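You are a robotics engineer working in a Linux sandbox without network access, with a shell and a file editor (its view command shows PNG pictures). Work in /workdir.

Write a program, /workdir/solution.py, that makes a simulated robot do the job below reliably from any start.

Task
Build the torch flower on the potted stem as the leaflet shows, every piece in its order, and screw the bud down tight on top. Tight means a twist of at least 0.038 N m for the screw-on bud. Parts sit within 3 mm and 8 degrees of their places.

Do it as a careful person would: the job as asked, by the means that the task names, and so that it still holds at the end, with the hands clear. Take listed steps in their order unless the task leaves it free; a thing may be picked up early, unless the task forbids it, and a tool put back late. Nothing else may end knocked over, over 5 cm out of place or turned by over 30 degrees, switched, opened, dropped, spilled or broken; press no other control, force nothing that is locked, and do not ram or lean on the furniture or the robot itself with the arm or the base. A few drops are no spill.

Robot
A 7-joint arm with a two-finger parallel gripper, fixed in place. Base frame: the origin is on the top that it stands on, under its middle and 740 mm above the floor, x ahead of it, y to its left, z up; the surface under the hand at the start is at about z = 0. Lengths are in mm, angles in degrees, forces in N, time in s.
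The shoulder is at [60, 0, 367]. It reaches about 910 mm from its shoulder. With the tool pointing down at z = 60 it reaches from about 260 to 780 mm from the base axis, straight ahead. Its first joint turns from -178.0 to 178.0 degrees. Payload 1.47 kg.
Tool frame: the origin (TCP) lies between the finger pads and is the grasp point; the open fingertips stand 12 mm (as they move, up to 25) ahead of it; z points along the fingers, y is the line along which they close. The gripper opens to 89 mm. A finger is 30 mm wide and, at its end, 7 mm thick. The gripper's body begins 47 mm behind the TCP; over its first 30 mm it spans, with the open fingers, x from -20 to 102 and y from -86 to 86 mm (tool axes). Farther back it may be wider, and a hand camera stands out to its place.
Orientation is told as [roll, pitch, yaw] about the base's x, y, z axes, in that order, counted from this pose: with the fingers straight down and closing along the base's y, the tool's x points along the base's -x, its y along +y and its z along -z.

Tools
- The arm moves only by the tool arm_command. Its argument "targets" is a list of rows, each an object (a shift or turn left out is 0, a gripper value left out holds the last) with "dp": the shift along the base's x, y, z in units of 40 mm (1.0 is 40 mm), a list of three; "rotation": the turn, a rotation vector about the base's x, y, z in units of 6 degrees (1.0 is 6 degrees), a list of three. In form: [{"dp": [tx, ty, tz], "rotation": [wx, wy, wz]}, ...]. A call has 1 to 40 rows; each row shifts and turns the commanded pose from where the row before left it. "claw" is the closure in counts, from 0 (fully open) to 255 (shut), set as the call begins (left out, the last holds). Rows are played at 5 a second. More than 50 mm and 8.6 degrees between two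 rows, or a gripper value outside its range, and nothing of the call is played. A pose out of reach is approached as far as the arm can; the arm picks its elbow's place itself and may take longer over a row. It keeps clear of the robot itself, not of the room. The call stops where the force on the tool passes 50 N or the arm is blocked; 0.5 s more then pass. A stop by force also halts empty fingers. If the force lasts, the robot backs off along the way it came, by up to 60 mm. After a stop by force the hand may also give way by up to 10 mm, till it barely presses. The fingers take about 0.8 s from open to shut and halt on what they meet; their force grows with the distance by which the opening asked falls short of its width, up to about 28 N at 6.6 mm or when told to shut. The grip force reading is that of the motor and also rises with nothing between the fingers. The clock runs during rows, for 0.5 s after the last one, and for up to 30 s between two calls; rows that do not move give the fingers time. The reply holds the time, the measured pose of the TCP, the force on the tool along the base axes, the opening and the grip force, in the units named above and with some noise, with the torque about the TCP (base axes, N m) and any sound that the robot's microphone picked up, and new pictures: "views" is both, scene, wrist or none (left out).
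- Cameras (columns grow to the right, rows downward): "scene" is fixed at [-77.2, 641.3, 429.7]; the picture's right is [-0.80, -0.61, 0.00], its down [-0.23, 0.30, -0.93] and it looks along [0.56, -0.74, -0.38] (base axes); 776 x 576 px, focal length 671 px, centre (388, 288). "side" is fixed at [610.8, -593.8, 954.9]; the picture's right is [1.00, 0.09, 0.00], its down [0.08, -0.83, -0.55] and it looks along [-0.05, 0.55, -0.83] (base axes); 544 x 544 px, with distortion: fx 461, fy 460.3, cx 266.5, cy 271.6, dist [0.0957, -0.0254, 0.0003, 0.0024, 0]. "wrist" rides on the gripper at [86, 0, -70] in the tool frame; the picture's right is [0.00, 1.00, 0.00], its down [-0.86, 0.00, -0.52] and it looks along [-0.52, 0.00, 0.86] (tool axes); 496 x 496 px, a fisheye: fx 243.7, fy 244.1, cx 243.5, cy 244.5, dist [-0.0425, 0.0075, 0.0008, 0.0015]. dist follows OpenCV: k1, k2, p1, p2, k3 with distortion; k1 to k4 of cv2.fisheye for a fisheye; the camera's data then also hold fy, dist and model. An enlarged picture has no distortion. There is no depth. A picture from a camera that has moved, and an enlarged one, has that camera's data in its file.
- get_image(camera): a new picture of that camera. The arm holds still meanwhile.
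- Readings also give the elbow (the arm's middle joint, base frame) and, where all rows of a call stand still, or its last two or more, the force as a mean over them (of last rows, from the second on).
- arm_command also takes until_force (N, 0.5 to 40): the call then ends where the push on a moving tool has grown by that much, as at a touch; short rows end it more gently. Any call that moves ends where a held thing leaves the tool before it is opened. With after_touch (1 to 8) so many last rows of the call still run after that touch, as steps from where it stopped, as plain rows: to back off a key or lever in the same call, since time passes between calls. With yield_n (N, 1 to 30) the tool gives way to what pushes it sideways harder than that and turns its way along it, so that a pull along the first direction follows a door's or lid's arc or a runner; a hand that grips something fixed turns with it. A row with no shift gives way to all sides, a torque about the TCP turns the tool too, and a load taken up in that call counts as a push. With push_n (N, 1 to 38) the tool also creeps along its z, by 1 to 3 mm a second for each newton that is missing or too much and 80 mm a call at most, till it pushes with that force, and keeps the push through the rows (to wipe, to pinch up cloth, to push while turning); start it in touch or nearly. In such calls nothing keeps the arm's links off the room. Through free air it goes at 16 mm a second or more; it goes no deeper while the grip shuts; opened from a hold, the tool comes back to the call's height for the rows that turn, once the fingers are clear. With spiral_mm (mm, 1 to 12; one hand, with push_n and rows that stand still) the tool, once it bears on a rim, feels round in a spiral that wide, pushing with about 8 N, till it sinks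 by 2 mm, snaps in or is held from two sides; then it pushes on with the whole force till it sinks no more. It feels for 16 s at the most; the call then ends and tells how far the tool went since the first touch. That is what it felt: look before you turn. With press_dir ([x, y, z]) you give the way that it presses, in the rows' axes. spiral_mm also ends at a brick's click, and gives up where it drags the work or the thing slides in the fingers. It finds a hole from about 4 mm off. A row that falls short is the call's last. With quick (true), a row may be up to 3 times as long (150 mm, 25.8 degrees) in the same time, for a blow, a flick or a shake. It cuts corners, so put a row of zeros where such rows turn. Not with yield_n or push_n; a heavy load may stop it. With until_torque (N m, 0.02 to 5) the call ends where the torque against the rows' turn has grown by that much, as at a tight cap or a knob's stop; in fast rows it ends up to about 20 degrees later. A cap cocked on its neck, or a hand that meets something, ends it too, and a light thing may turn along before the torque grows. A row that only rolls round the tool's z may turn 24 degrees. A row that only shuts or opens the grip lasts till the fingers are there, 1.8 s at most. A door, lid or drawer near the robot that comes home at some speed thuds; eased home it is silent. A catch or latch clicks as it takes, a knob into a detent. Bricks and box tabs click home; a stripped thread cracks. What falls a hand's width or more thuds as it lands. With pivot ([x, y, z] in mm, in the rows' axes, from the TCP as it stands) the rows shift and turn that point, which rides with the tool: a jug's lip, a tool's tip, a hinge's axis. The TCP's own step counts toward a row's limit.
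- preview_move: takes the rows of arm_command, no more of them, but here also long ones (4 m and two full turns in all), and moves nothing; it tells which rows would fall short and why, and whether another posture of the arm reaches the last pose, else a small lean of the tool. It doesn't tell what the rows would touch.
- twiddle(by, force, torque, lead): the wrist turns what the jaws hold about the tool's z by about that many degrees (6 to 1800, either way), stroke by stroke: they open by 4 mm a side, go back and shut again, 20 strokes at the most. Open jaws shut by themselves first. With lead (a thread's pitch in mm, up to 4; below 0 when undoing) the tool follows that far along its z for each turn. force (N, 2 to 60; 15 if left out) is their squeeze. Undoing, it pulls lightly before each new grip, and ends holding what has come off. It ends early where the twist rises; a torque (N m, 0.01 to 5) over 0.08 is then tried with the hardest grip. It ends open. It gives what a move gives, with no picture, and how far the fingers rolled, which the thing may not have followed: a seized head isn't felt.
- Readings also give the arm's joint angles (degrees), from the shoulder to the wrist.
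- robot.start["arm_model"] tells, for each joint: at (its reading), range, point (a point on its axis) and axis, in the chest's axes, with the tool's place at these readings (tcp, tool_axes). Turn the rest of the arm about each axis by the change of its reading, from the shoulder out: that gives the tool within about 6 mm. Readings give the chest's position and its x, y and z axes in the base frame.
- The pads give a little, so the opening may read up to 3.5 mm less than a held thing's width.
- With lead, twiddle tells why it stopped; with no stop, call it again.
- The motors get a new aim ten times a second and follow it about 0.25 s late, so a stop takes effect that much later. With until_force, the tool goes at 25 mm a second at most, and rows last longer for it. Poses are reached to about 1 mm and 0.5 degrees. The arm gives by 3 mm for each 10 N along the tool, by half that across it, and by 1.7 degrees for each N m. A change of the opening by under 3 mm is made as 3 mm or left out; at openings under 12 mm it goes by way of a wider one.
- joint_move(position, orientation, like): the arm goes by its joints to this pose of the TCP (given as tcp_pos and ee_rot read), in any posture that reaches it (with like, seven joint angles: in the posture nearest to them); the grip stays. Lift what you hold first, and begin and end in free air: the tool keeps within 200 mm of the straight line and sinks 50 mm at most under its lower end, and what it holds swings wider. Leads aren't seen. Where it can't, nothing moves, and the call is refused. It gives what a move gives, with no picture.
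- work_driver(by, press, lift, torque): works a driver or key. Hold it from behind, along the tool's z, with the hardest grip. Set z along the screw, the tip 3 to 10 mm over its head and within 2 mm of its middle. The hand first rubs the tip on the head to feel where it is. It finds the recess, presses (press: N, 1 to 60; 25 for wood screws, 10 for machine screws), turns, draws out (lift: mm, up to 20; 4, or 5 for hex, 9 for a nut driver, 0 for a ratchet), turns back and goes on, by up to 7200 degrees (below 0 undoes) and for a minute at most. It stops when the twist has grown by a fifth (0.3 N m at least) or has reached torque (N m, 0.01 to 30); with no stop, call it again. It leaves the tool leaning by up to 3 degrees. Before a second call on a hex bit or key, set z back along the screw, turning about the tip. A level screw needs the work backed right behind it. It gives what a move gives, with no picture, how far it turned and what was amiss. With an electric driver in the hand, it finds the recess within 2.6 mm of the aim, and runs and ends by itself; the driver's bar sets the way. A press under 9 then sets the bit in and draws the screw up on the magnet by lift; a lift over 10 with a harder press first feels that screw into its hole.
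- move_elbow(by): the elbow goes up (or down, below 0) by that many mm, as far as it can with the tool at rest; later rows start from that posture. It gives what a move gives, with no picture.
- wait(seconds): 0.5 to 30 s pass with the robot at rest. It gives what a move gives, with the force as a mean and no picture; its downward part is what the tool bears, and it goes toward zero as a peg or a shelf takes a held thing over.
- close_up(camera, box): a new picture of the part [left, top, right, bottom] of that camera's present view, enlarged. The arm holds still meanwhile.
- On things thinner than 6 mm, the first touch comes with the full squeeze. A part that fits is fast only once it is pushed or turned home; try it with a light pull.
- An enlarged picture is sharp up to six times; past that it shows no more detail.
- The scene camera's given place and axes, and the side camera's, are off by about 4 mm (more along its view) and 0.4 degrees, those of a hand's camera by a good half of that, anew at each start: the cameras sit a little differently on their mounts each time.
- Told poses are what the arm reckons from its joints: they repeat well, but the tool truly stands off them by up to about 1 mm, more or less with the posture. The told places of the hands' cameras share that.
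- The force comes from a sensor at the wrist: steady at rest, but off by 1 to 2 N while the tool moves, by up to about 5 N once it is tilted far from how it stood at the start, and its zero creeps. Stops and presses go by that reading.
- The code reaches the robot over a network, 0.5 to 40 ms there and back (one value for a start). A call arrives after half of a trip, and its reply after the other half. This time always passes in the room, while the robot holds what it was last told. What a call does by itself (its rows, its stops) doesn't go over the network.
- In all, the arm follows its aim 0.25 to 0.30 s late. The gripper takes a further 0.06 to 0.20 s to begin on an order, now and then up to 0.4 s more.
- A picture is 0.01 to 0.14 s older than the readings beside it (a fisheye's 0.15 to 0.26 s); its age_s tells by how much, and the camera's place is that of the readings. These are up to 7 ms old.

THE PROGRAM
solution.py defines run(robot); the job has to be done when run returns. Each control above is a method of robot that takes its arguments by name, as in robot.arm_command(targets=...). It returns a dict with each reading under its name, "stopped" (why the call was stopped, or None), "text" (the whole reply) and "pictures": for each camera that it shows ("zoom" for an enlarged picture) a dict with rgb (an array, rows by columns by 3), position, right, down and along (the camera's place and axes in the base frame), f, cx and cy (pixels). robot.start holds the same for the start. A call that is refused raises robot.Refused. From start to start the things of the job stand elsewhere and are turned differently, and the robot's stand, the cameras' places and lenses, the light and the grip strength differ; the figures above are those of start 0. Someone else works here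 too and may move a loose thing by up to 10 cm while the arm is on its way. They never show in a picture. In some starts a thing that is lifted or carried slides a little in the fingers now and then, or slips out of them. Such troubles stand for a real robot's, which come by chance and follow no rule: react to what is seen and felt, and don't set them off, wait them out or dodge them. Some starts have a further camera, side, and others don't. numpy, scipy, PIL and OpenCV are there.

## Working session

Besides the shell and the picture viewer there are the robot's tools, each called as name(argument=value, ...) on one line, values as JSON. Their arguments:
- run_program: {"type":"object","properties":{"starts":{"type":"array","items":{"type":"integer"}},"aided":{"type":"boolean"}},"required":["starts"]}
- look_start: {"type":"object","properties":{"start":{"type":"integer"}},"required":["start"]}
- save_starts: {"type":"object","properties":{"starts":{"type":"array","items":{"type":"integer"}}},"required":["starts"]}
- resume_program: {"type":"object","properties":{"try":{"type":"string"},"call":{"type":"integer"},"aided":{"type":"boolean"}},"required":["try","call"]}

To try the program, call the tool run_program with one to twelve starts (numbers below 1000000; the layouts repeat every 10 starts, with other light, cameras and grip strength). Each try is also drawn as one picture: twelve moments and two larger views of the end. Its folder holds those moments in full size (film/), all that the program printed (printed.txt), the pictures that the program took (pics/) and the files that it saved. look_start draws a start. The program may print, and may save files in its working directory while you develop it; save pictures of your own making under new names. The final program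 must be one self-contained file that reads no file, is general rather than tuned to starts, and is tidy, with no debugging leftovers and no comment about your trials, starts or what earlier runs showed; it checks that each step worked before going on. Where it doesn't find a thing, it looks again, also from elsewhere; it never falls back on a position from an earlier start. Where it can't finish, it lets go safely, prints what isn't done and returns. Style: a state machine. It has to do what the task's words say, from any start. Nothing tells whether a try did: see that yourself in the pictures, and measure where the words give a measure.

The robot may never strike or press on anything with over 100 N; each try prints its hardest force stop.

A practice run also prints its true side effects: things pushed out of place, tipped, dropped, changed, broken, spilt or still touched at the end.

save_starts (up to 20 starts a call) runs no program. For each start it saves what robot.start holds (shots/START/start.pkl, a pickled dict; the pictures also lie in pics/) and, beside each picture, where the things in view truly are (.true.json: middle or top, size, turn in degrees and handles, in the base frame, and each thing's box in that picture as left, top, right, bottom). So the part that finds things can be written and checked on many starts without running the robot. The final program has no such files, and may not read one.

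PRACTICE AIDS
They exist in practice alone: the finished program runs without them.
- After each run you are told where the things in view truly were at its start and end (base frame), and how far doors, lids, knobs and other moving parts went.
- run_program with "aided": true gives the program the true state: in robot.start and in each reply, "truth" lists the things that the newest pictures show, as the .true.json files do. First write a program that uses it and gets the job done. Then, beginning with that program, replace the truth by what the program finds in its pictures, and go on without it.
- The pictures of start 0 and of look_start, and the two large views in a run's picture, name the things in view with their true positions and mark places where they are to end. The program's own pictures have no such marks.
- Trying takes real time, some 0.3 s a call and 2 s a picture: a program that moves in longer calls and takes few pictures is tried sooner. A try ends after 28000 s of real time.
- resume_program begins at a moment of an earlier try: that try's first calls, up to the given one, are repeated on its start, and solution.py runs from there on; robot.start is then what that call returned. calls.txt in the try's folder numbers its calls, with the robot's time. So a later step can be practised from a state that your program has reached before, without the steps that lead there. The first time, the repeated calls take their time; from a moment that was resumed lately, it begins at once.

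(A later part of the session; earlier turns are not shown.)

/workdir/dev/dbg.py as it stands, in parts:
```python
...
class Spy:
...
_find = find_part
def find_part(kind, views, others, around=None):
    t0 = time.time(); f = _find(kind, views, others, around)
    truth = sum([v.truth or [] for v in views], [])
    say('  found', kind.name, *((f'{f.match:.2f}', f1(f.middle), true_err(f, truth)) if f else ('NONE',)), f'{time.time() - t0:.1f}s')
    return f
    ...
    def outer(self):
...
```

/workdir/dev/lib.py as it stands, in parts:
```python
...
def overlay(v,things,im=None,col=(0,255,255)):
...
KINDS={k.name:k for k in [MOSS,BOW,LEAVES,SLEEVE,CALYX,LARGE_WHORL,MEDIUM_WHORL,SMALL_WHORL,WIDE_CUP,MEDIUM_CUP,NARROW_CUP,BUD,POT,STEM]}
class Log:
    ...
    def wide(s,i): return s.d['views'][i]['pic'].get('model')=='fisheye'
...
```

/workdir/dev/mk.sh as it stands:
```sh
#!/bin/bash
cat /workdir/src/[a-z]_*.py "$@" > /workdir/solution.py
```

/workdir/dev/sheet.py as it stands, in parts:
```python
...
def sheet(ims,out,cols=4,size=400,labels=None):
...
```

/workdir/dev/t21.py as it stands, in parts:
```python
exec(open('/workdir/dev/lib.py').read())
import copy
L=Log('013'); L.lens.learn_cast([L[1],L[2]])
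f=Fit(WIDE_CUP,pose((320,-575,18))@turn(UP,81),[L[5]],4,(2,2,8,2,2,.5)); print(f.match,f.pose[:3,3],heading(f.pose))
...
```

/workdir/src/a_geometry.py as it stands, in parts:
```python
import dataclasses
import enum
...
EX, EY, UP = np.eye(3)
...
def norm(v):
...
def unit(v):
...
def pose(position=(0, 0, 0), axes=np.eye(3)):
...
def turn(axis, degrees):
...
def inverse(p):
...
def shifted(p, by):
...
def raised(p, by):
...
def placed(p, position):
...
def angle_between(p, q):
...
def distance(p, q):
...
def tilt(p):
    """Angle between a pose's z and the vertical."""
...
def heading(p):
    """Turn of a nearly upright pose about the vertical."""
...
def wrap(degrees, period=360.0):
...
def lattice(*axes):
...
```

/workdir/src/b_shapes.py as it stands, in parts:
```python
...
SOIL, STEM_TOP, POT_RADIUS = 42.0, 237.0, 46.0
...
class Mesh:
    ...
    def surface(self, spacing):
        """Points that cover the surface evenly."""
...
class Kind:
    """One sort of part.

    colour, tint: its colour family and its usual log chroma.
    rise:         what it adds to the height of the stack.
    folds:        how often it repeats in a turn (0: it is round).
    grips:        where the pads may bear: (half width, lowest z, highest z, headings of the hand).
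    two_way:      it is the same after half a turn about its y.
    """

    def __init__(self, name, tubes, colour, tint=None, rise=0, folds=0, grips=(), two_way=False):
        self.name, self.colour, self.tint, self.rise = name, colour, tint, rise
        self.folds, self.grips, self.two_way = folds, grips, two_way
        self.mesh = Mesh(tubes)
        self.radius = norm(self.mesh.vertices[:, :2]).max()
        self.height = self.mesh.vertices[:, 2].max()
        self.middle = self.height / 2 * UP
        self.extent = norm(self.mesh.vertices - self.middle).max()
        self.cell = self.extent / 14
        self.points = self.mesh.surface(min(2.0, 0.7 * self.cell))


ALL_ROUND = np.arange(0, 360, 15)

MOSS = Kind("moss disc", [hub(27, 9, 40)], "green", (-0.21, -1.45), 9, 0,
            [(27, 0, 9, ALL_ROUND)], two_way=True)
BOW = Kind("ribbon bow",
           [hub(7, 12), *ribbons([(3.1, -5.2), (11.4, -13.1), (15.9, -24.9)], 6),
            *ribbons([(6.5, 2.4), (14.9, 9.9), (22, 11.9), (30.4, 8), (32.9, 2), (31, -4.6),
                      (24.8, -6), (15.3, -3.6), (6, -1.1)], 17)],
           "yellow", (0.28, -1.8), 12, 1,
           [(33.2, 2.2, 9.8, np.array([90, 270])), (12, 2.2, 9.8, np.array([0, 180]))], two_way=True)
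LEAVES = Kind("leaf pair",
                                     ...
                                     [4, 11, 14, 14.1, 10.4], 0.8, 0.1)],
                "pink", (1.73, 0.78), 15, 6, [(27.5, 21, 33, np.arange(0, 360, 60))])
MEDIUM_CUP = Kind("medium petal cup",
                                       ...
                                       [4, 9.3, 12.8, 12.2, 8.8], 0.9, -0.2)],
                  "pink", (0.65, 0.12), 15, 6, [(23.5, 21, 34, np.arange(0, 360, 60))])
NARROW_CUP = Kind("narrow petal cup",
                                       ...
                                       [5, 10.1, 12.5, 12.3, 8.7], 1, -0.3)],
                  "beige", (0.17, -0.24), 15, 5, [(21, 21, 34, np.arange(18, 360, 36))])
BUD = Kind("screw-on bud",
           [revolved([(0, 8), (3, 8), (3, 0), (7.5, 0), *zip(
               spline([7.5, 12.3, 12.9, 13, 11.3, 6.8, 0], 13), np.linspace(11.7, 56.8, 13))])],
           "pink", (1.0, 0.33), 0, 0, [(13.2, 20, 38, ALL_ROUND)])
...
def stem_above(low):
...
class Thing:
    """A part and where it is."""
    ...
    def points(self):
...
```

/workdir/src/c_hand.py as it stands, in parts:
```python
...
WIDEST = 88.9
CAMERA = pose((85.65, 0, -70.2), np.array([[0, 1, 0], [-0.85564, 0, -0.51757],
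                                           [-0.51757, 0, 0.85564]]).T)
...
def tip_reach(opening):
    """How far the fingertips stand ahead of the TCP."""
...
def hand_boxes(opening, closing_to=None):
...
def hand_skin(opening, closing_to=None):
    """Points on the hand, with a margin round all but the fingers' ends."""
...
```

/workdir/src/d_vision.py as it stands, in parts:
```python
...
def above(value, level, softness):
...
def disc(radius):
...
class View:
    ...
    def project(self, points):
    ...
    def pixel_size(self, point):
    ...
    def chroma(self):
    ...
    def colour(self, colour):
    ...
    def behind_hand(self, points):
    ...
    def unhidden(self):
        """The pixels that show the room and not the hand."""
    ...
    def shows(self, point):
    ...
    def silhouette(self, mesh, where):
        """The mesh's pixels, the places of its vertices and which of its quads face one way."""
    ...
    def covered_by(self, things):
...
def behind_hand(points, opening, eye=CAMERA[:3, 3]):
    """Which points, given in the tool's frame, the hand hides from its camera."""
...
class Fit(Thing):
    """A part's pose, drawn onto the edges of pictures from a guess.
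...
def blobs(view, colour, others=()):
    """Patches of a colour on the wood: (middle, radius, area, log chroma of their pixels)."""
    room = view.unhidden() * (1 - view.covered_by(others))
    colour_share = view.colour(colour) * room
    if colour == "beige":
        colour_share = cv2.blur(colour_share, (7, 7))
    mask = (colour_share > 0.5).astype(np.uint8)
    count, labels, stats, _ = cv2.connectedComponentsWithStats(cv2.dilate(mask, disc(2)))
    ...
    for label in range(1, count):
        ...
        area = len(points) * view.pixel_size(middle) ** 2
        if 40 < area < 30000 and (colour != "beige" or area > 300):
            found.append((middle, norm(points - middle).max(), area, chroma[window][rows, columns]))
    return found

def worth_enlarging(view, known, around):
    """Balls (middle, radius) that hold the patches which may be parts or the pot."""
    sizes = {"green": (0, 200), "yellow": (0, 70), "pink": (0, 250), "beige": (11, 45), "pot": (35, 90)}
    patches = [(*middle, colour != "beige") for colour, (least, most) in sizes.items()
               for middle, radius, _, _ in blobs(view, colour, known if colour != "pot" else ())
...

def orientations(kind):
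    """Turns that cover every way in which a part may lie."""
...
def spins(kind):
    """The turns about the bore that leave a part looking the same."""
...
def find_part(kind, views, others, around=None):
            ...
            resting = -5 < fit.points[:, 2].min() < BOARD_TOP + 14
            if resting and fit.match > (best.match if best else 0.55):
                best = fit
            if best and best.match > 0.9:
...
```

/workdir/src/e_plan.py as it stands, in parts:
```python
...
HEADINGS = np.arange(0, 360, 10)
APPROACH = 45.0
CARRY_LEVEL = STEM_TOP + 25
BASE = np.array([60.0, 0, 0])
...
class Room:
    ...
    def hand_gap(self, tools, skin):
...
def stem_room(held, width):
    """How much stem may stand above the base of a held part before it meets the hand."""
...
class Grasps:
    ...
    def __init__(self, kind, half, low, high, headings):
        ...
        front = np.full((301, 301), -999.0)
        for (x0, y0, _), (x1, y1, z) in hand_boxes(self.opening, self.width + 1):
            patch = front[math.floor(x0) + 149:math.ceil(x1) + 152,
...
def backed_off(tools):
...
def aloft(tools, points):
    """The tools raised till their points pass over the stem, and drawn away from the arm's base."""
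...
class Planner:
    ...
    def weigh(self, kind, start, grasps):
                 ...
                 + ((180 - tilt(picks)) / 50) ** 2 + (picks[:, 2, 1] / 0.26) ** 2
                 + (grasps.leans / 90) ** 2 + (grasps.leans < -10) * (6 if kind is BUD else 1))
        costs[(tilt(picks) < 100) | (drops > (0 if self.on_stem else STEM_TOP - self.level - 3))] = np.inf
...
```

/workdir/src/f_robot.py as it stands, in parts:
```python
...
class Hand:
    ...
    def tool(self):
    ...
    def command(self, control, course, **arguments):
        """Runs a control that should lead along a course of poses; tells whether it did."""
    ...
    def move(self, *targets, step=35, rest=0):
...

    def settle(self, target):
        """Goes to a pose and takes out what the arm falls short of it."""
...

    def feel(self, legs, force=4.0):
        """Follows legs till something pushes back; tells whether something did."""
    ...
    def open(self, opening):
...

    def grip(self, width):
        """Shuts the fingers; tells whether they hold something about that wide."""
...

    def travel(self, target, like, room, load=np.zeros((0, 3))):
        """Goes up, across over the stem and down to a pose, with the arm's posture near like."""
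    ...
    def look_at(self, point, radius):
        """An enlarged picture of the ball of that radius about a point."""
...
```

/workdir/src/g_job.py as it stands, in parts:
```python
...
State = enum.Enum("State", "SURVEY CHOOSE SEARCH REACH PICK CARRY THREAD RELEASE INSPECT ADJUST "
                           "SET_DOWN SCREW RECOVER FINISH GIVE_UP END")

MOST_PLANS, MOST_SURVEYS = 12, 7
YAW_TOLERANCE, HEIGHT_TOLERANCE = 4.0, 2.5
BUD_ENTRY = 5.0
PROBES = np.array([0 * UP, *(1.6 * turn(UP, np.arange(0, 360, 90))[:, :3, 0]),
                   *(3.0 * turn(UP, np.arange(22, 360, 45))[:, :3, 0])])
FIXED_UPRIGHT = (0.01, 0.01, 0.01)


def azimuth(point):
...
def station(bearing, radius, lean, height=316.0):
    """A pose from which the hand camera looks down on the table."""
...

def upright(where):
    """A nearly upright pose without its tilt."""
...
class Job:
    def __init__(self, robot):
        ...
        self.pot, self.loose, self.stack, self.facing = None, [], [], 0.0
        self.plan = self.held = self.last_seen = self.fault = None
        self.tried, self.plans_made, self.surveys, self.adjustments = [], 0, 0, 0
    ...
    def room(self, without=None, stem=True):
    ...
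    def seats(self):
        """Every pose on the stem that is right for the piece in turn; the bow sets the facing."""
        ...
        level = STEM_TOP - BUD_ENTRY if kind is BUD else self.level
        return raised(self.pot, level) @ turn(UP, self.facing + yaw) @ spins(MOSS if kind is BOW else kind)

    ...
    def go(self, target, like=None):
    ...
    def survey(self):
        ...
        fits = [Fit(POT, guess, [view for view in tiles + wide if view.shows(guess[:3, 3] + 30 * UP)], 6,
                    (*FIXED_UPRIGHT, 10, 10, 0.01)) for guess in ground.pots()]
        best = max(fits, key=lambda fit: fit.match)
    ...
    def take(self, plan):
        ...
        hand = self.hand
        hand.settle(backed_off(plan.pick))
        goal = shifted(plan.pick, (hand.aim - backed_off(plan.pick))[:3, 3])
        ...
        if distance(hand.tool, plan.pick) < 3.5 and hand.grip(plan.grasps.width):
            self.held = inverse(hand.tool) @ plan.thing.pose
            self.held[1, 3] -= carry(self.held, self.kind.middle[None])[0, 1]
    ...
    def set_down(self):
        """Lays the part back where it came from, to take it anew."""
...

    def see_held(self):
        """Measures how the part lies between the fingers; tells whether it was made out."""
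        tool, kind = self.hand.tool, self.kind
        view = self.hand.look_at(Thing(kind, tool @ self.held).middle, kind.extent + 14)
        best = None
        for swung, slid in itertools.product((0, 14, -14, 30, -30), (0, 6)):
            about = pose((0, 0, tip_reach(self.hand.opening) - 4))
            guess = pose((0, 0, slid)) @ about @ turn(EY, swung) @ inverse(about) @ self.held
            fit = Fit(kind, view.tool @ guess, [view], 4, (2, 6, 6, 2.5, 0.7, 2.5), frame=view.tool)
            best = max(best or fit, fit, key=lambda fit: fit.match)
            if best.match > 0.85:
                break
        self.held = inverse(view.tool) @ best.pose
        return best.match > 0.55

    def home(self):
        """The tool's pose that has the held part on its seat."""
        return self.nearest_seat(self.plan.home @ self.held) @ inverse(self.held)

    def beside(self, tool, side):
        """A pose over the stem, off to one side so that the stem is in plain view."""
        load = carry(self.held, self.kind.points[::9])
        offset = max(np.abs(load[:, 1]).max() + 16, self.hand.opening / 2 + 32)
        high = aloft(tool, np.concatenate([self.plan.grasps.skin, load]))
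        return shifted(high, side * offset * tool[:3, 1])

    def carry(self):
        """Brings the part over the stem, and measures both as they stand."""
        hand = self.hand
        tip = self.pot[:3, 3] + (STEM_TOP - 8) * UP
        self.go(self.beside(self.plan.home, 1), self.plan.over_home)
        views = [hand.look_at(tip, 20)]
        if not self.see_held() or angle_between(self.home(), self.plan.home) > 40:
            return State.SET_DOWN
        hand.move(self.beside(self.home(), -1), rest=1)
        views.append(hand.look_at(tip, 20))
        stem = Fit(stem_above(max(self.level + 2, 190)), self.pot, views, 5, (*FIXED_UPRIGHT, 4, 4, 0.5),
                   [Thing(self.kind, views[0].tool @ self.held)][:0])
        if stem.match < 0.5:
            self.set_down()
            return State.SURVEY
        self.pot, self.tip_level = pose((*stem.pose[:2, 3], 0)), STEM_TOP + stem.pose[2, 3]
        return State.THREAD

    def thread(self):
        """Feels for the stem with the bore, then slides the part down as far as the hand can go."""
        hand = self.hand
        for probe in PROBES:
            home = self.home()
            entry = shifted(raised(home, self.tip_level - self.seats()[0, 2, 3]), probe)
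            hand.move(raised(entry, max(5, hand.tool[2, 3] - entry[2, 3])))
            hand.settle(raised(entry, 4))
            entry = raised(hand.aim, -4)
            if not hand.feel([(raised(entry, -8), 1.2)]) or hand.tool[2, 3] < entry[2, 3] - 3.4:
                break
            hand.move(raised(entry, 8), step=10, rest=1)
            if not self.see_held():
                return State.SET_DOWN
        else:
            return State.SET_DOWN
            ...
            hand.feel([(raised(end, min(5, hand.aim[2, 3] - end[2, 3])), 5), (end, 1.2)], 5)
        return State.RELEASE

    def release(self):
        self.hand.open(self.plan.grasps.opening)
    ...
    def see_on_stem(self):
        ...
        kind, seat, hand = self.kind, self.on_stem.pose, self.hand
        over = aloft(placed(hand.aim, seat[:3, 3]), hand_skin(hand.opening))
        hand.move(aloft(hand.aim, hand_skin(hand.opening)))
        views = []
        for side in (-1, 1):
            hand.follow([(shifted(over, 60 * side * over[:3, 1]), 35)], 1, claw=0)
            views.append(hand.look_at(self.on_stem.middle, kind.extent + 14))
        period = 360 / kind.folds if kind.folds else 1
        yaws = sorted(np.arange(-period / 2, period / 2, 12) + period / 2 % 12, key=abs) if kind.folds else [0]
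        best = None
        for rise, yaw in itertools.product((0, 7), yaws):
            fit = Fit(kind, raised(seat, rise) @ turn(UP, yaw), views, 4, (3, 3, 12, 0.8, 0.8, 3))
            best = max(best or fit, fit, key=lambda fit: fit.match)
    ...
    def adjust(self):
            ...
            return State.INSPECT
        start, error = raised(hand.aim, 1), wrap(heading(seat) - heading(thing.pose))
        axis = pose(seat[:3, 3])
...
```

```bash
cd /workdir && python - <<'EOF'
def sub(p, *pairs):
    s=open(p).read()
    for a,b in pairs:
        if isinstance(a,tuple): a=s[s.index(a[0]):s.index(a[1], s.index(a[0]))]
        assert a in s, a
        s=s.replace(a,b,1)
    open(p,'w').write(s)
open('dev/ed.py','w').write('''def sub(p, *pairs):
    p='/workdir/'+p; s=open(p).read()
    for a,b in pairs:
        if isinstance(a,tuple): a=s[s.index(a[0]):s.index(a[1], s.index(a[0])) if a[1] else None]
        assert a in s, a
        s=s.replace(a,b,1)
    open(p,'w').write(s)
''')
sub('src/a_geometry.py',("import dataclasses","import copy\nimport dataclasses"))
sub('src/b_shapes.py',
 ('''    two_way:      it is the same after half a turn about its y.
''','''    two_way:      it is the same after half a turn about its y.
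    soft:         it gives in a grip.
'''),
 ("grips=(), two_way=False):","grips=(), two_way=False,\n                 soft=False):"),
 ("self.folds, self.grips, self.two_way = folds, grips, two_way","self.folds, self.grips, self.two_way, self.soft = folds, grips, two_way, soft"),
 ("        self.points = self.mesh.surface(min(2.0, 0.7 * self.cell))\n",'''        self.points = self.mesh.surface(min(2.0, 0.7 * self.cell))

    def squeezed(self, along, opening):
        """The same part as it looks between fingers that close along a direction."""
        if not self.soft:
            return self
        other, share = copy.copy(self), 1 - min(1, opening / (2 * self.grips[0][0]))
        other.mesh = copy.copy(self.mesh)
        other.mesh.vertices = self.mesh.vertices @ (np.eye(3) - share * np.outer(along, along))
        return other
'''),
 ("(12, 2.2, 9.8, np.array([0, 180]))","(10.5, 2.2, 12, np.array([0, 180]))"),
 ("[(27.5, 21, 33, np.arange(0, 360, 60))])","[(26.7, 17, 28, np.arange(0, 360, 60))], soft=True)"),
 ("[(23.5, 21, 34, np.arange(0, 360, 60))])","[(22.7, 17, 28, np.arange(0, 360, 60))], soft=True)"),
 ("[(21, 21, 34, np.arange(18, 360, 36))])","[(20, 17, 28, np.arange(18, 360, 36))], soft=True)"))
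sub('src/e_plan.py',
 ("in hand_boxes(self.opening, self.width + 1):","in hand_boxes(self.opening, self.width + 1 + 2 * kind.soft):"),
 ("                 + (grasps.leans / 90) ** 2 + (grasps.leans < -10) * (6 if kind is BUD else 1))",
  "                 + (grasps.leans / 90) ** 2 + 3 * np.sin(np.radians(grasps.leans - SIGHT_LINE)) ** 2\n                 + (grasps.leans < -10) * (6 if kind is BUD else 1))"),
 ("APPROACH = 45.0\n","SIGHT_LINE = 44.0  # the lean at which the hand camera looks along a held part's bore\nAPPROACH = 45.0\n"))
sub('src/f_robot.py',
 (("    def settle(","    def feel("),""),
 (("    def grip(","    def travel("),'''    def grip(self, width, gently=False):
        """Closes the fingers; tells whether they hold something about that wide."""
        asked = width - 6.5 if gently else 0
        self.open(asked)
        if max(0.72 * width - 2, asked + 1.2) < self.opening < 1.1 * width + 3:
            self.held_width = self.opening
        return self.held_width is not None

'''))
sub('src/g_job.py',
 (("PROBES = ","FIXED_UPRIGHT"),""),
 ("def upright(",'''def upright_fit(spread, rise=0.01):
    """The spread for a thing that stands upright."""
    return 0.01, 0.01, 0.01, spread, spread, rise


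class Feeler:
    """Where the stem may be, as seen from where it was thought to be, while a bore feels for it."""

    SLIDES, ENTERS = 0.6, 1.8

    def __init__(self, least_known):
        self.places = lattice(np.arange(-4.5, 4.6, 0.3), np.arange(-4.5, 4.6, 0.3), [0])
        along = self.places @ least_known
        spread = norm(self.places) ** 2 - 0.6 * along ** 2
        self.belief = (1 + spread / 0.5) ** -2.5

    def likeliest(self, radius):
        near = above(-norm(self.places[:, None] - self.places), -radius, 0.8)
        return self.places[(near @ self.belief).argmax()]

    def stopped(self, offset, entered):
        """Takes note of a try that met the stem's tip, or entered and caught on its side."""
        off = norm(self.places[:, :2] - offset[:2])
        missed = above(off, self.ENTERS, 1.0)
        self.belief *= 0.02 + (above(off, self.SLIDES, 0.7) * (1 - missed) if entered else missed)


def upright('''),
 ("FIXED_UPRIGHT = (0.01, 0.01, 0.01)\n",""),
 ("(*FIXED_UPRIGHT, 10, 10, 0.01)","upright_fit(10)"),
 (("        hand.settle(backed_off(plan.pick))","            self.held = inverse(hand.tool) @ plan.thing.pose"),
  '''        hand.move(backed_off(plan.pick))
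        hand.feel([(plan.pick @ pose((0, 0, -9)), 5), (raised(plan.pick, -0.6), 1.5)])
        if distance(hand.tool, plan.pick) < 3.5 and hand.grip(plan.grasps.width, self.kind.soft):
'''),
 (("    def see_held(","    def home("),'''    def see_held(self):
        """Measures how the part lies between the fingers; tells whether it was made out."""
        kind = self.kind.squeezed(self.held[1, :3], self.hand.opening)
        view = self.hand.look_at(Thing(kind, self.hand.tool @ self.held).middle, kind.extent + 14)
        about = pose((0, 0, tip_reach(self.hand.opening) - 4))
        best = Fit(kind, view.tool @ self.held, [view], 3, (2, 4, 6, 0.8, 1, 0.8), frame=view.tool)
        enough = best.match + 0.15
        for swung, slid in itertools.product((0, 14, -14, 30, -30), (0, 6, 12)):
            if best.match > 0.85:
                break
            guess = pose((0, 0, slid)) @ about @ turn(EY, swung) @ inverse(about) @ self.held
            fit = Fit(kind, view.tool @ guess, [view], 4, (2, 6, 6, 2.5, 1, 2.5), frame=view.tool)
            best = fit if fit.match > max(enough, best.match) else best
        self.held = inverse(view.tool) @ best.pose
        return best.match > 0.55

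'''),
 (("    def beside(","    def release("),'''    def beside(self, tool, side):
        """A pose over the stem, so far to one side that neither hand nor part hides its top."""
        load, eye = carry(self.held, self.kind.points[::3]), CAMERA[:3, 3]
        high = aloft(tool, np.concatenate([self.plan.grasps.skin, load]))
        shaft = self.pot[:3, 3] + lattice([-4, 4], [-4, 4], STEM_TOP - np.arange(0, 26, 5))
        for offset in range(30, 150, 5):
            there = shifted(high, side * offset * tool[:3, 1])
            seen = carry(inverse(there), shaft)
            if not (behind_hand(seen, self.hand.opening).any()
                    or (unit(seen - eye) @ unit(load - eye).T).max() > 0.9995):
                break
        return there

    def carry(self):
        """Brings the part over the stem, and measures both as they stand."""
        hand = self.hand
        tip = self.pot[:3, 3] + (STEM_TOP - 10) * UP
        self.go(self.beside(self.plan.home, 1), self.plan.over_home)
        views = [hand.look_at(tip, 20)]
        if not self.see_held() or angle_between(self.home(), self.plan.home) > 40:
            return State.SET_DOWN
        hand.move(self.beside(self.home(), -1), rest=1)
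        views.append(hand.look_at(tip, 20))
        stem = Fit(stem_above(max(self.level + 2, 210)), self.pot, views, 5, upright_fit(4, 0.5))
        if stem.match < 0.5:
            self.set_down()
            return State.SURVEY
        self.pot = pose((*stem.pose[:2, 3], 0))
        return State.THREAD

    def thread(self):
        """Feels for the stem with the bore, then slides the part down as far as the hand can go."""
        hand, is_bud = self.hand, self.kind is BUD
        feeler = Feeler(unit(hand.tool[:3, 0] * (1, 1, 0)))
        seat_level, clear, entered = self.seats()[0, 2, 3], STEM_TOP + 5, False
        for _ in range(MOST_PROBES):
            line = shifted(self.home(), feeler.likeliest(Feeler.ENTERS if is_bud else Feeler.SLIDES))
            ready, past = (raised(line, z - seat_level) for z in (clear, STEM_TOP - (7 if is_bud else 17)))
            hand.move(raised(ready, max(0, hand.aim[2, 3] - ready[2, 3])), ready, rest=not entered)
            caught = hand.feel([(past, 1.6)], 3.5)
            base = (hand.tool @ self.held)[:3, 3]
            entered = base[2] < STEM_TOP - 3.4
            if not caught or (entered and is_bud):
                break
            feeler.stopped(base - self.pot[:3, 3], entered)
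            clear = base[2] + 2.5 if entered else STEM_TOP + 5
            hand.move(raised(hand.aim, clear - base[2]), rest=not entered)
            if not entered and not self.see_held():
                return State.SET_DOWN
        if not entered:
            return State.SET_DOWN
        if not caught and not is_bud:
            lowest = max(0, STEM_TOP - self.level - stem_room(self.held, hand.opening),
                         0.5 - self.room(stem=False).hand_gap(line[None], self.plan.grasps.skin)[0])
            end = raised(line, min(lowest, hand.aim[2, 3] - line[2, 3]))
            hand.feel([(raised(end, min(5, hand.aim[2, 3] - end[2, 3])), 5), (end, 1.2)], 5)
        return State.RELEASE

'''),
 ("MOST_PLANS, MOST_SURVEYS = 12, 7","MOST_PLANS, MOST_SURVEYS, MOST_PROBES = 12, 7, 12"),
 (("        over = aloft(placed(hand.aim","        period = "),'''        hand.move(aloft(hand.aim, hand_skin(hand.opening)))
        hand.open(WIDEST)
        views = []
        over = station(azimuth(seat[:3, 3]), norm((seat[:3, 3] - BASE)[:2]) - 25, 15, 290)
        over = raised(over, 35 * (kind is BUD))
        self.go(shifted(over, 55 * over[:3, 1]))
        views.append(hand.look_at(self.on_stem.middle, kind.extent + 14))
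        hand.move(shifted(over, -55 * over[:3, 1]), rest=1)
        views.append(hand.look_at(self.on_stem.middle, kind.extent + 14))
'''),
 ("        self.plan = self.held = self.last_seen = self.fault = None","        self.plan = self.chosen = self.held = self.on_stem = self.last_seen = self.fault = None"),
 (("        start, error = raised(hand.aim, 1)","        return State.RELEASE\n\n    # The bud"),'''        hand.command("arm_command", [hand.aim], targets=[{}])
        self.see_held()
        error = wrap(heading(seat) - heading(hand.tool @ self.held))
        axis = pose((hand.tool @ self.held)[:3, 3])
        turned = axis @ turn(UP, np.linspace(0, error, 2 + int(abs(error) / 3))) @ inverse(axis) @ hand.aim
        hand.feel([(tool, 3) for tool in turned]
                  + [(raised(turned[-1], seat[2, 3] - thing.pose[2, 3]), 2)], 6)
        self.see_held()
'''))
sub('src/g_job.py',("@ spins(MOSS if kind is BOW else kind)","@ spins(MOSS if kind is BOW else kind)"))
EOF
cat > dev/t22.py <<'EOF'
exec(open('/workdir/dev/lib.py').read())
L=Log(sys.argv[1]); name=sys.argv[2]; k=KINDS[name]
ids=[i for i in range(L.n) if not L.wide(i) and L.d['views'][i]['state']=='survey'][:int(sys.argv[3]) if len(sys.argv)>3 else 60]
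t=[t for i in ids for t in L.d['views'][i]['truth'] if t['name']==name][0]; c=np.array(t['centre'])
V=[L[i] for i in ids if L[i].shows(c)][:4]
f=Fit(k,pose(c-k.middle)@turn(UP,t['yaw']),V,3); print(f.match,f.middle-c,tilt(f.pose))
ims=[]
for v in V:
    x,y=v.project(c).astype(int); r=int(45/v.pixel_size(c)); w=np.s_[max(y-r,0):y+r,max(x-r,0):x+r]
    ims+=[overlay(v,[f])[w],np.dstack([v.colour(k.colour)*255]*3).astype(np.uint8)[w]]
sheet(ims,'/workdir/v/a.png',4,330)
EOF
python dev/t22.py 011 "narrow petal cup"
```

```text
0.6874877318070287 [-0.83  0.65  0.17] 4.007375962213541
```

View /workdir/v/a.png

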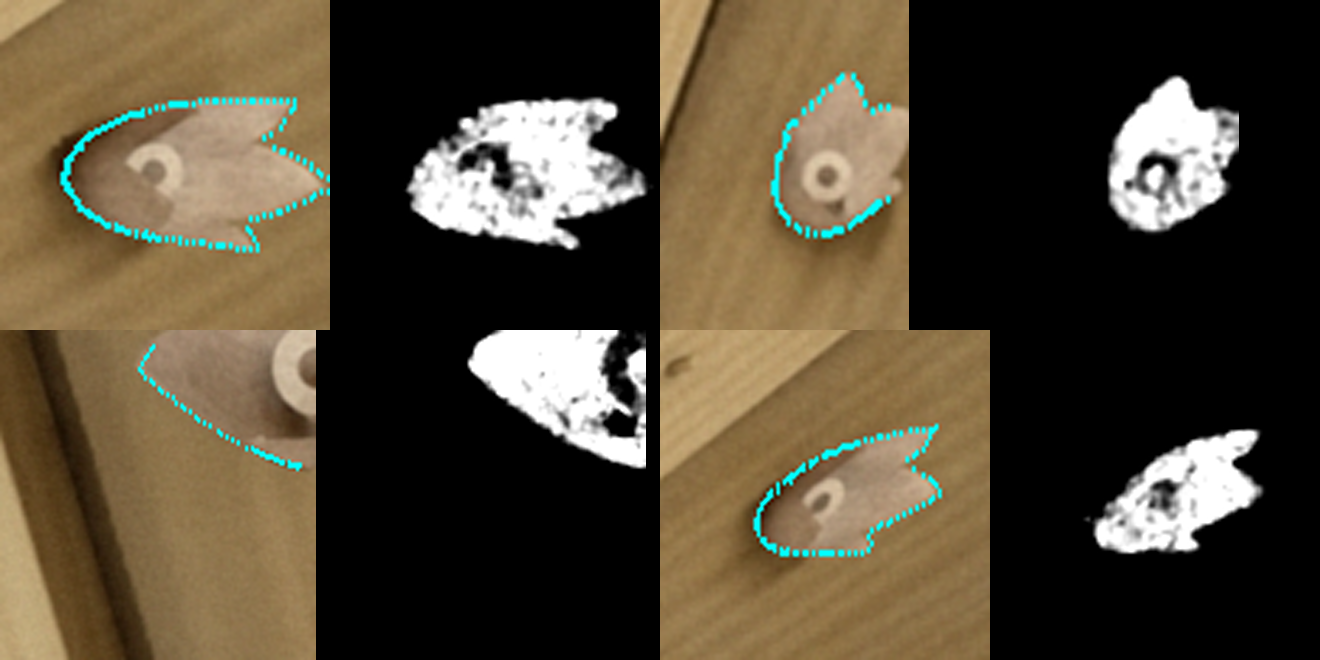

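```bash
cd /workdir && cat > dev/t23.py <<'EOF'
exec(open('/workdir/dev/lib.py').read())
ims=[]
for name in sys.argv[1:]:
    L=Log(name)
    W=[i for i in range(1,L.n) if L.wide(i)][:12]
    t=[t for i in W for t in L.d['views'][i]['truth'] if t['name']=='narrow petal cup'][0]; c=np.array(t['centre'])
    W=sorted([i for i in W if L[i].shows(c)],key=lambda i:norm(L[i].eye-c))[:2]
    for i in W:
        v=L[i]; ims+=[v.rgb,np.dstack([v.colour('beige')*v.unhidden()*255,cv2.blur(v.colour('beige')*v.unhidden(),(7,7))*255,0*v.unhidden()]).astype(np.uint8)]
        print(name,i,v.project(c),[(b[0].round(),round(b[1]),round(b[2])) for b in blobs(v,'beige')],[(t[0].round().tolist(),round(t[1])) for t in worth_enlarging(v,[],None)])
    R={}
    for f in L.fits:
        if f['state'] not in('survey','search') or f['match']<.5 or f['kind'] in('pot',): continue
        k=KINDS[f['kind']]; th=Thing(k,f['pose']); V=[L[j] for j in f['views']]; a=b=c2=d=e=0
        T=[t for v in V for t in v.truth if t['name']==k.name]; err=min([norm(t['centre']-th.middle) for t in T]+[999])
        O=[Thing(KINDS[n],p) for n,p in f['others']]
        for v in V:
            m=v.silhouette(k.mesh,f['pose'])[0]; ok=v.unhidden()*(1-v.covered_by(O)); r=max(2,int(4/v.pixel_size(th.middle))); ring=(cv2.dilate(m,disc(r+1))-cv2.dilate(m,disc(1)))*ok; m=m*ok
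            col=v.colour(k.colour); a+=(col*m).sum(); b+=m.sum(); c2+=(col*ring).sum(); d+=ring.sum(); e+=((norm(v.chroma()-k.tint)<0.25+0.15*norm(k.tint))*m).sum()
        R.setdefault((k.name[:9],err<8),[]).append(f"{f['match']:.2f}/{a/b:.2f}/{c2/d:.2f}/{e/b:.2f}")
    for k,v in R.items(): print('  ',k,*v[:5])
sheet(ims,'/workdir/v/a.png',4,390)
EOF
python dev/t23.py 011 010_start37 | sed 's/np.float64//g; s/np.True_/T/; s/np.False_/F/; s/array//g'
```

```text
011 41 [213.74  11.31] [(([ 130., -696.,   22.]), 25, 1252), (([ 319., -395.,   22.]), 26, 324), (([-346., -366.,   22.]), 28, 551), (([-405., -334.,   22.]), 21, 512), (([-351., -303.,   22.]), 38, 445), (([-661., -125.,   22.]), 35, 781), (([-669.,   70.,   22.]), 122, 2847)] [([330.0, -284.0, 22.0], 155), ([469.0, -239.0, 22.0], 70), ([279.0, -126.0, 22.0], 113), ([298.0, -389.0, 22.0], 92), ([423.0, -113.0, 22.0], 70), ([250.0, -590.0, 22.0], 70)]
011 27 [334.97 115.38] [(([ 128., -693.,   22.]), 23, 926), (([-215., -648.,   22.]), 48, 548), (([-139., -438.,   22.]), 145, 7304), (([-329., -641.,   22.]), 45, 791), (([-220., -531.,   22.]), 97, 3536), (([-344., -466.,   22.]), 53, 1092), (([-309., -325.,   22.]), 68, 1840)] [([475.0, -238.0, 22.0], 70), ([332.0, -202.0, 22.0], 117), ([261.0, -773.0, 22.0], 74), ([285.0, -589.0, 22.0], 112), ([419.0, -115.0, 22.0], 70), ([416.0, -723.0, 22.0], 70)]
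   ('leaf pair', T) 0.98/1.00/0.02/0.87 0.99/1.00/0.02/0.90 0.99/1.00/0.01/0.91 0.99/1.00/0.02/0.89
   ('large who', T) 0.97/0.99/0.08/0.87
   ('medium wh', T) 1.00/0.99/0.17/0.86 1.00/1.00/0.11/0.90 1.00/1.00/0.07/0.90
   ('small who', T) 0.97/0.98/0.03/0.81 1.00/0.99/0.01/0.87
   ('wide peta', T) 0.99/0.98/0.04/0.82 0.97/0.99/0.03/0.86
   ('ribbon bo', T) 0.75/0.70/0.00/0.35 0.82/0.68/0.00/0.43 0.90/0.80/0.00/0.33
   ('ribbon bo', F) 0.51/0.68/0.54/0.06
   ('medium pe', T) 0.90/0.95/0.00/0.92 0.58/0.91/0.04/0.88 0.90/0.95/0.00/0.92
   ('medium pe', F) 0.64/0.91/0.12/0.87
   ('screw-on ', T) 0.91/0.98/0.01/0.56
   ('moss disc', T) 0.69/0.94/0.03/0.92 1.00/0.94/0.00/0.93
   ('narrow pe', False) 0.55/0.82/0.59/1.00 0.55/0.81/0.59/1.00 0.61/0.82/0.55/1.00 0.54/0.81/0.55/1.00 0.52/0.63/0.47/1.00
   ('calyx', T) 0.69/0.90/0.10/0.69 0.98/0.98/0.01/0.75
   ('stem slee', T) 1.00/0.94/0.01/0.63 0.79/0.71/0.01/0.55 0.57/0.63/0.02/0.49 0.57/0.66/0.04/0.52 0.78/0.71/0.01/0.55
010_start37 24 [259.35  93.61] [(([ 592., -406.,   22.]), 22, 1184), (([ 225., -763.,   22.]), 65, 781), (([ 228., -652.,   22.]), 22, 340), (([ 140., -670.,   22.]), 47, 1885), (([  11., -723.,   22.]), 97, 3565), (([485., -64.,  22.]), 31, 357), (([ -93., -642.,   22.]), 67, 1960)] [([510.0, -58.0, 22.0], 120), ([650.0, -394.0, 22.0], 129), ([359.0, 224.0, 22.0], 74), ([346.0, -1.0, 22.0], 70), ([798.0, -222.0, 22.0], 70), ([708.0, -120.0, 22.0], 70)]
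010_start37 50 [138.25 102.27] [(([ 592., -404.,   22.]), 24, 1108), (([ 156., -796.,   22.]), 18, 329), (([-105., -733.,   22.]), 91, 2792), (([548., -78.,  22.]), 24, 302), (([489., -56.,  22.]), 30, 380)] [([550.0, -85.0, 22.0], 157), ([346.0, -9.0, 22.0], 77), ([707.0, -378.0, 22.0], 76), ([794.0, -222.0, 22.0], 70), ([544.0, -251.0, 22.0], 70), ([709.0, -100.0, 22.0], 70)]
   ('leaf pair', F) 0.57/0.92/0.14/0.78 0.51/0.85/0.12/0.68
   ('leaf pair', T) 0.97/0.99/0.02/0.82 0.71/0.96/0.09/0.78 0.97/0.99/0.04/0.80
   ('large who', T) 0.99/1.00/0.07/0.94
   ('medium wh', F) 0.69/0.98/0.15/0.89
   ('medium wh', T) 1.00/1.00/0.11/0.91
   ('small who', T) 0.96/0.98/0.01/0.84
   ('wide peta', T) 0.94/0.98/0.01/0.82
   ('ribbon bo', T) 0.71/0.88/0.03/0.48 0.66/0.89/0.07/0.47 0.68/0.88/0.03/0.47 0.69/0.93/0.04/0.53 0.64/0.88/0.06/0.50
   ('ribbon bo', F) 0.55/0.87/0.09/0.49 0.65/0.96/0.53/0.50 0.73/0.97/0.55/0.47
   ('medium pe', T) 0.60/0.89/0.10/0.85 0.62/0.87/0.08/0.83 0.69/0.89/0.03/0.85 0.54/0.88/0.21/0.84 0.85/0.95/0.00/0.91
   ('medium pe', F) 0.56/0.87/0.10/0.83 0.53/0.88/0.11/0.84 0.51/0.85/0.15/0.82 0.54/0.86/0.27/0.83 0.54/0.84/0.26/0.81
   ('screw-on ', T) 0.93/0.98/0.00/0.60
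   ('narrow pe', T) 0.72/0.82/0.01/0.99 0.70/0.84/0.00/0.98
   ('narrow pe', F) 0.54/0.78/0.06/0.97
   ('calyx', T) 0.99/0.99/0.01/0.80
   ('stem slee', F) 0.87/0.75/0.00/0.23 1.00/0.67/0.01/0.21
```

View /workdir/v/a.png

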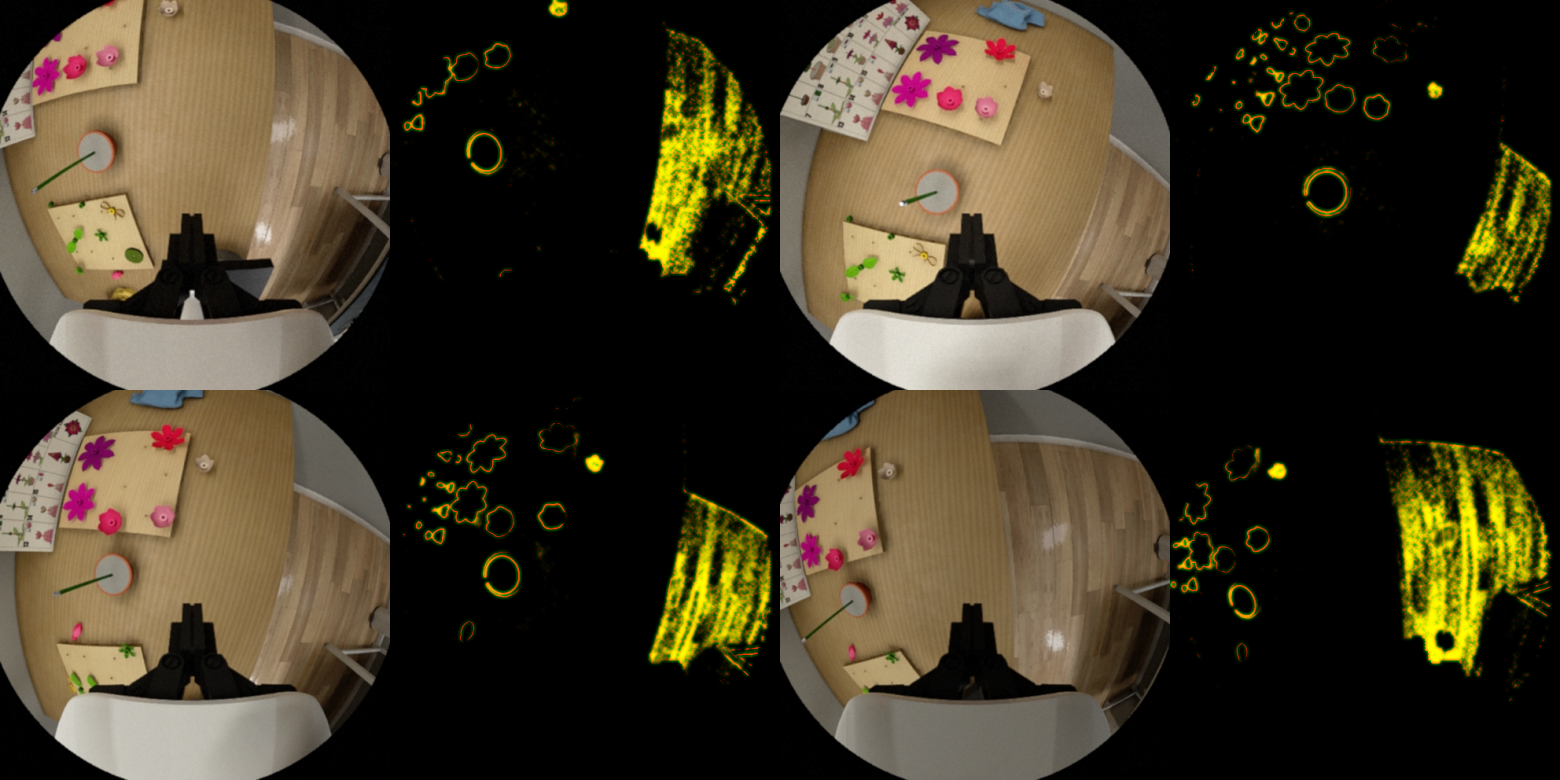

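```bash
cd /workdir && python - <<'EOF'
exec(open('dev/ed.py').read())
sub('src/d_vision.py',
 ('''        if 40 < area < 30000 and (colour != "beige" or area > 300):
            found.append((middle, norm(points - middle).max(), area, chroma[window][rows, columns]))''',
  '''        radius = norm(points - middle).max()
        faint = area < 300 or np.sum(ring * colour_share[window]) > 0.17 * ring.sum()
        if 40 < area < 30000 and not (colour == "beige" and faint):
            found.append((middle, radius, area, chroma[window][rows, columns]))'''),
 (("    patches = [(*middle, colour != ","def orientations("),'''    patches = [middle for colour, (least, most) in sizes.items()
               for middle, radius, _, _ in blobs(view, colour, known if colour != "pot" else ())
               if least < radius < most and norm((middle - view.eye)[:2]) < 520
               and (around is None or norm((middle - around)[:2]) < 220)]
    patches, tiles = np.reshape(patches, (-1, 3)), []
    while len(patches) and len(tiles) < 9:
        together = norm(patches[:, None] - patches) < 100
        group = together[(together.sum(1) - norm(patches - view.eye) / 1000).argmax()]
        middle = (patches[group].min(0) + patches[group].max(0)) / 2
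        tiles.append((middle, norm(patches[group] - middle).max() + 70))
        patches = patches[~group]
    return tiles


'''),
 ("def find_part(",'''def stands_out(thing, views, others):
    """Tells whether the colour of a part ends at its outline, as it would not on a cloth."""
    beyond = total = 0
    for view in views:
        mask = view.silhouette(thing.kind.mesh, thing.pose)[0]
        ring = cv2.dilate(mask, disc(3 + 3 / view.pixel_size(thing.middle))) - cv2.dilate(mask, disc(1))
        ring = ring * view.unhidden() * (1 - view.covered_by(others))
        beyond, total = beyond + np.sum(ring * view.colour(thing.kind.colour)), total + ring.sum()
    return beyond < 0.35 * total


def find_part('''),
 ("            if resting and fit.match > (best.match if best else 0.55):\n","            if (resting and fit.match > (best.match if best else 0.55)\n                    and stands_out(fit, spaced[:4], others)):\n"))
EOF
bash dev/mk.sh dev/dbg.py && python -c "import solution"
```

```text
(no output)
```

run_program(starts=[23,37], aided=true)

```text
start 23: the program ran to its end; ended at 565 s after 435 calls; force stops 0; side effects: none; picture: runs/015_start23/film.png
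truly, at the start (base frame, mm): weighted stem pot middle [276.0, -383.0, 118.0], turned -162.0 degrees; moss disc middle [226.0, -90.0, 23.0], turned -78.0 degrees; ribbon bow middle [259.0, -240.0, 24.0], turned 154.0 degrees; leaf pair middle [452.0, 20.0, 25.0], turned 51.0 degrees; stem sleeve middle [484.0, -233.0, 8.0], turned 33.0 degrees; leaf pair middle [414.0, -122.0, 26.0], turned 50.0 degrees; stem sleeve middle [347.0, -248.0, 26.0], turned 31.0 degrees; calyx middle [311.0, -157.0, 24.0], turned -78.0 degrees; large whorl middle [418.0, -726.0, 26.0], turned -90.0 degrees; medium whorl middle [423.0, -585.0, 26.0], turned -90.0 degrees; small whorl middle [263.0, -758.0, 29.0], turned -81.0 degrees; wide petal cup middle [320.0, -576.0, 35.0], turned 56.0 degrees; medium petal cup middle [241.0, -582.0, 35.0], turned -87.0 degrees; narrow petal cup middle [129.0, -694.0, 17.0], turned -135.0 degrees; screw-on bud middle [309.0, 23.0, 12.0], turned 123.0 degrees; greenery board middle [336.0, -129.0, 13.0], turned -78.0 degrees
truly, at the end (base frame, mm): weighted stem pot middle [276.0, -383.0, 118.0], turned -162.0 degrees; moss disc middle [275.0, -384.0, 47.0], turned 81.0 degrees; ribbon bow middle [273.0, -385.0, 57.0], turned 120.0 degrees; leaf pair middle [276.0, -383.0, 71.0], turned -61.0 degrees; stem sleeve middle [276.0, -383.0, 115.0], turned 38.0 degrees; leaf pair middle [275.0, -382.0, 101.0], turned 32.0 degrees; stem sleeve middle [276.0, -384.0, 85.0], turned -145.0 degrees; calyx middle [312.0, -156.0, 24.0], turned -77.0 degrees; large whorl middle [418.0, -726.0, 26.0], turned -90.0 degrees; medium whorl middle [423.0, -585.0, 26.0], turned -90.0 degrees; small whorl middle [263.0, -758.0, 29.0], turned -81.0 degrees; wide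 petal cup middle [320.0, -576.0, 35.0], turned 56.0 degrees; medium petal cup middle [241.0, -582.0, 35.0], turned -87.0 degrees; narrow petal cup middle [129.0, -694.0, 17.0], turned -135.0 degrees; screw-on bud middle [309.0, 23.0, 12.0], turned 123.0 degrees; greenery board middle [336.0, -129.0, 13.0], turned -78.0 degrees
Not done: calyx, large whorl, medium whorl, small whorl, wide petal cup, medium petal cup, narrow petal cup, screw-on bud. Stopped at the calyx: it could not be put on the stem.
0:survey choose reach pick carry thread release inspect; 6:choose reach pick carry BLOCKED recover set_down BLOCKED recover set_down BLOCKED recover set_down BLOCKED recover set_down BLOCKED recover set_down BLOCKED recover set_down BLOCKED recover set_down BLOCKED recover set_down BLOCKED recover set_down BLOCKED recover set_down BLOCKED recover set_down search choose give_up finish

start 37: the program ran to its end; ended at 582 s after 562 calls; force stops 0; side effects: none; picture: runs/015_start37/film.png
truly, at the start (base frame, mm): weighted stem pot middle [502.0, -104.0, 118.0], turned -128.0 degrees; moss disc middle [191.0, 83.0, 23.0], turned -29.0 degrees; ribbon bow middle [332.0, 288.0, 10.0], turned -29.0 degrees; leaf pair middle [309.0, 252.0, 26.0], turned -29.0 degrees; stem sleeve middle [198.0, 175.0, 26.0], turned -3.0 degrees; leaf pair middle [277.0, 195.0, 26.0], turned -29.0 degrees; stem sleeve middle [180.0, 206.0, 8.0], turned 131.0 degrees; calyx middle [339.0, -5.0, 24.0], turned 128.0 degrees; large whorl middle [804.0, -223.0, 26.0], turned -44.0 degrees; medium whorl middle [706.0, -123.0, 26.0], turned -44.0 degrees; small whorl middle [697.0, -378.0, 29.0], turned 32.0 degrees; wide petal cup middle [597.0, -166.0, 35.0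], turned -40.0 degrees; medium petal cup middle [534.0, -262.0, 35.0], turned 171.0 degrees; narrow petal cup middle [593.0, -406.0, 17.0], turned -44.0 degrees; screw-on bud middle [455.0, 99.0, 12.0], turned -146.0 degrees; greenery board middle [292.0, 141.0, 13.0], turned -29.0 degrees
truly, at the end (base frame, mm): weighted stem pot middle [502.0, -104.0, 118.0], turned -128.0 degrees; moss disc middle [502.0, -104.0, 47.0], turned -54.0 degrees; ribbon bow middle [504.0, -102.0, 57.0], turned -45.0 degrees; leaf pair middle [309.0, 252.0, 26.0], turned -29.0 degrees; stem sleeve middle [198.0, 175.0, 26.0], turned -3.0 degrees; leaf pair middle [277.0, 195.0, 26.0], turned -29.0 degrees; stem sleeve middle [180.0, 206.0, 8.0], turned 131.0 degrees; calyx middle [558.0, -154.0, 7.0], turned -20.0 degrees; large whorl middle [804.0, -224.0, 26.0], turned -44.0 degrees; medium whorl middle [706.0, -123.0, 26.0], turned -44.0 degrees; small whorl middle [698.0, -378.0, 29.0], turned 32.0 degrees; wide petal cup middle [598.0, -166.0, 35.0], turned -41.0 degrees; medium petal cup middle [535.0, -262.0, 35.0], turned 171.0 degrees; narrow petal cup middle [593.0, -406.0, 17.0], turned -44.0 degrees; screw-on bud middle [455.0, 99.0, 12.0], turned -146.0 degrees
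solution.py:1491: UserWarning: Gimbal lock detected. Setting third angle to zero since it is not possible to uniquely determine all angles.
  self.hand.travel(target, like, self.room(), carry(self.held, self.kind.points[::9]))
Not done: ribbon bow, leaf pair, stem sleeve, leaf pair, stem sleeve, calyx, large whorl, medium whorl, small whorl, wide petal cup, medium petal cup, narrow petal cup, screw-on bud. Stopped at the ribbon bow: it could not be put on the stem.
0:survey survey choose reach pick carry thread release inspect; 1:choose reach pick carry BLOCKED recover set_down search choose reach pick carry BLOCKED recover set_down search choose reach pick carry SLIPPED search choose reach pick carry BLOCKED recover set_down SLIPPED search choose reach pick carry thread release BLOCKED recover choose search choose search survey choose search survey choose give_up finish
```

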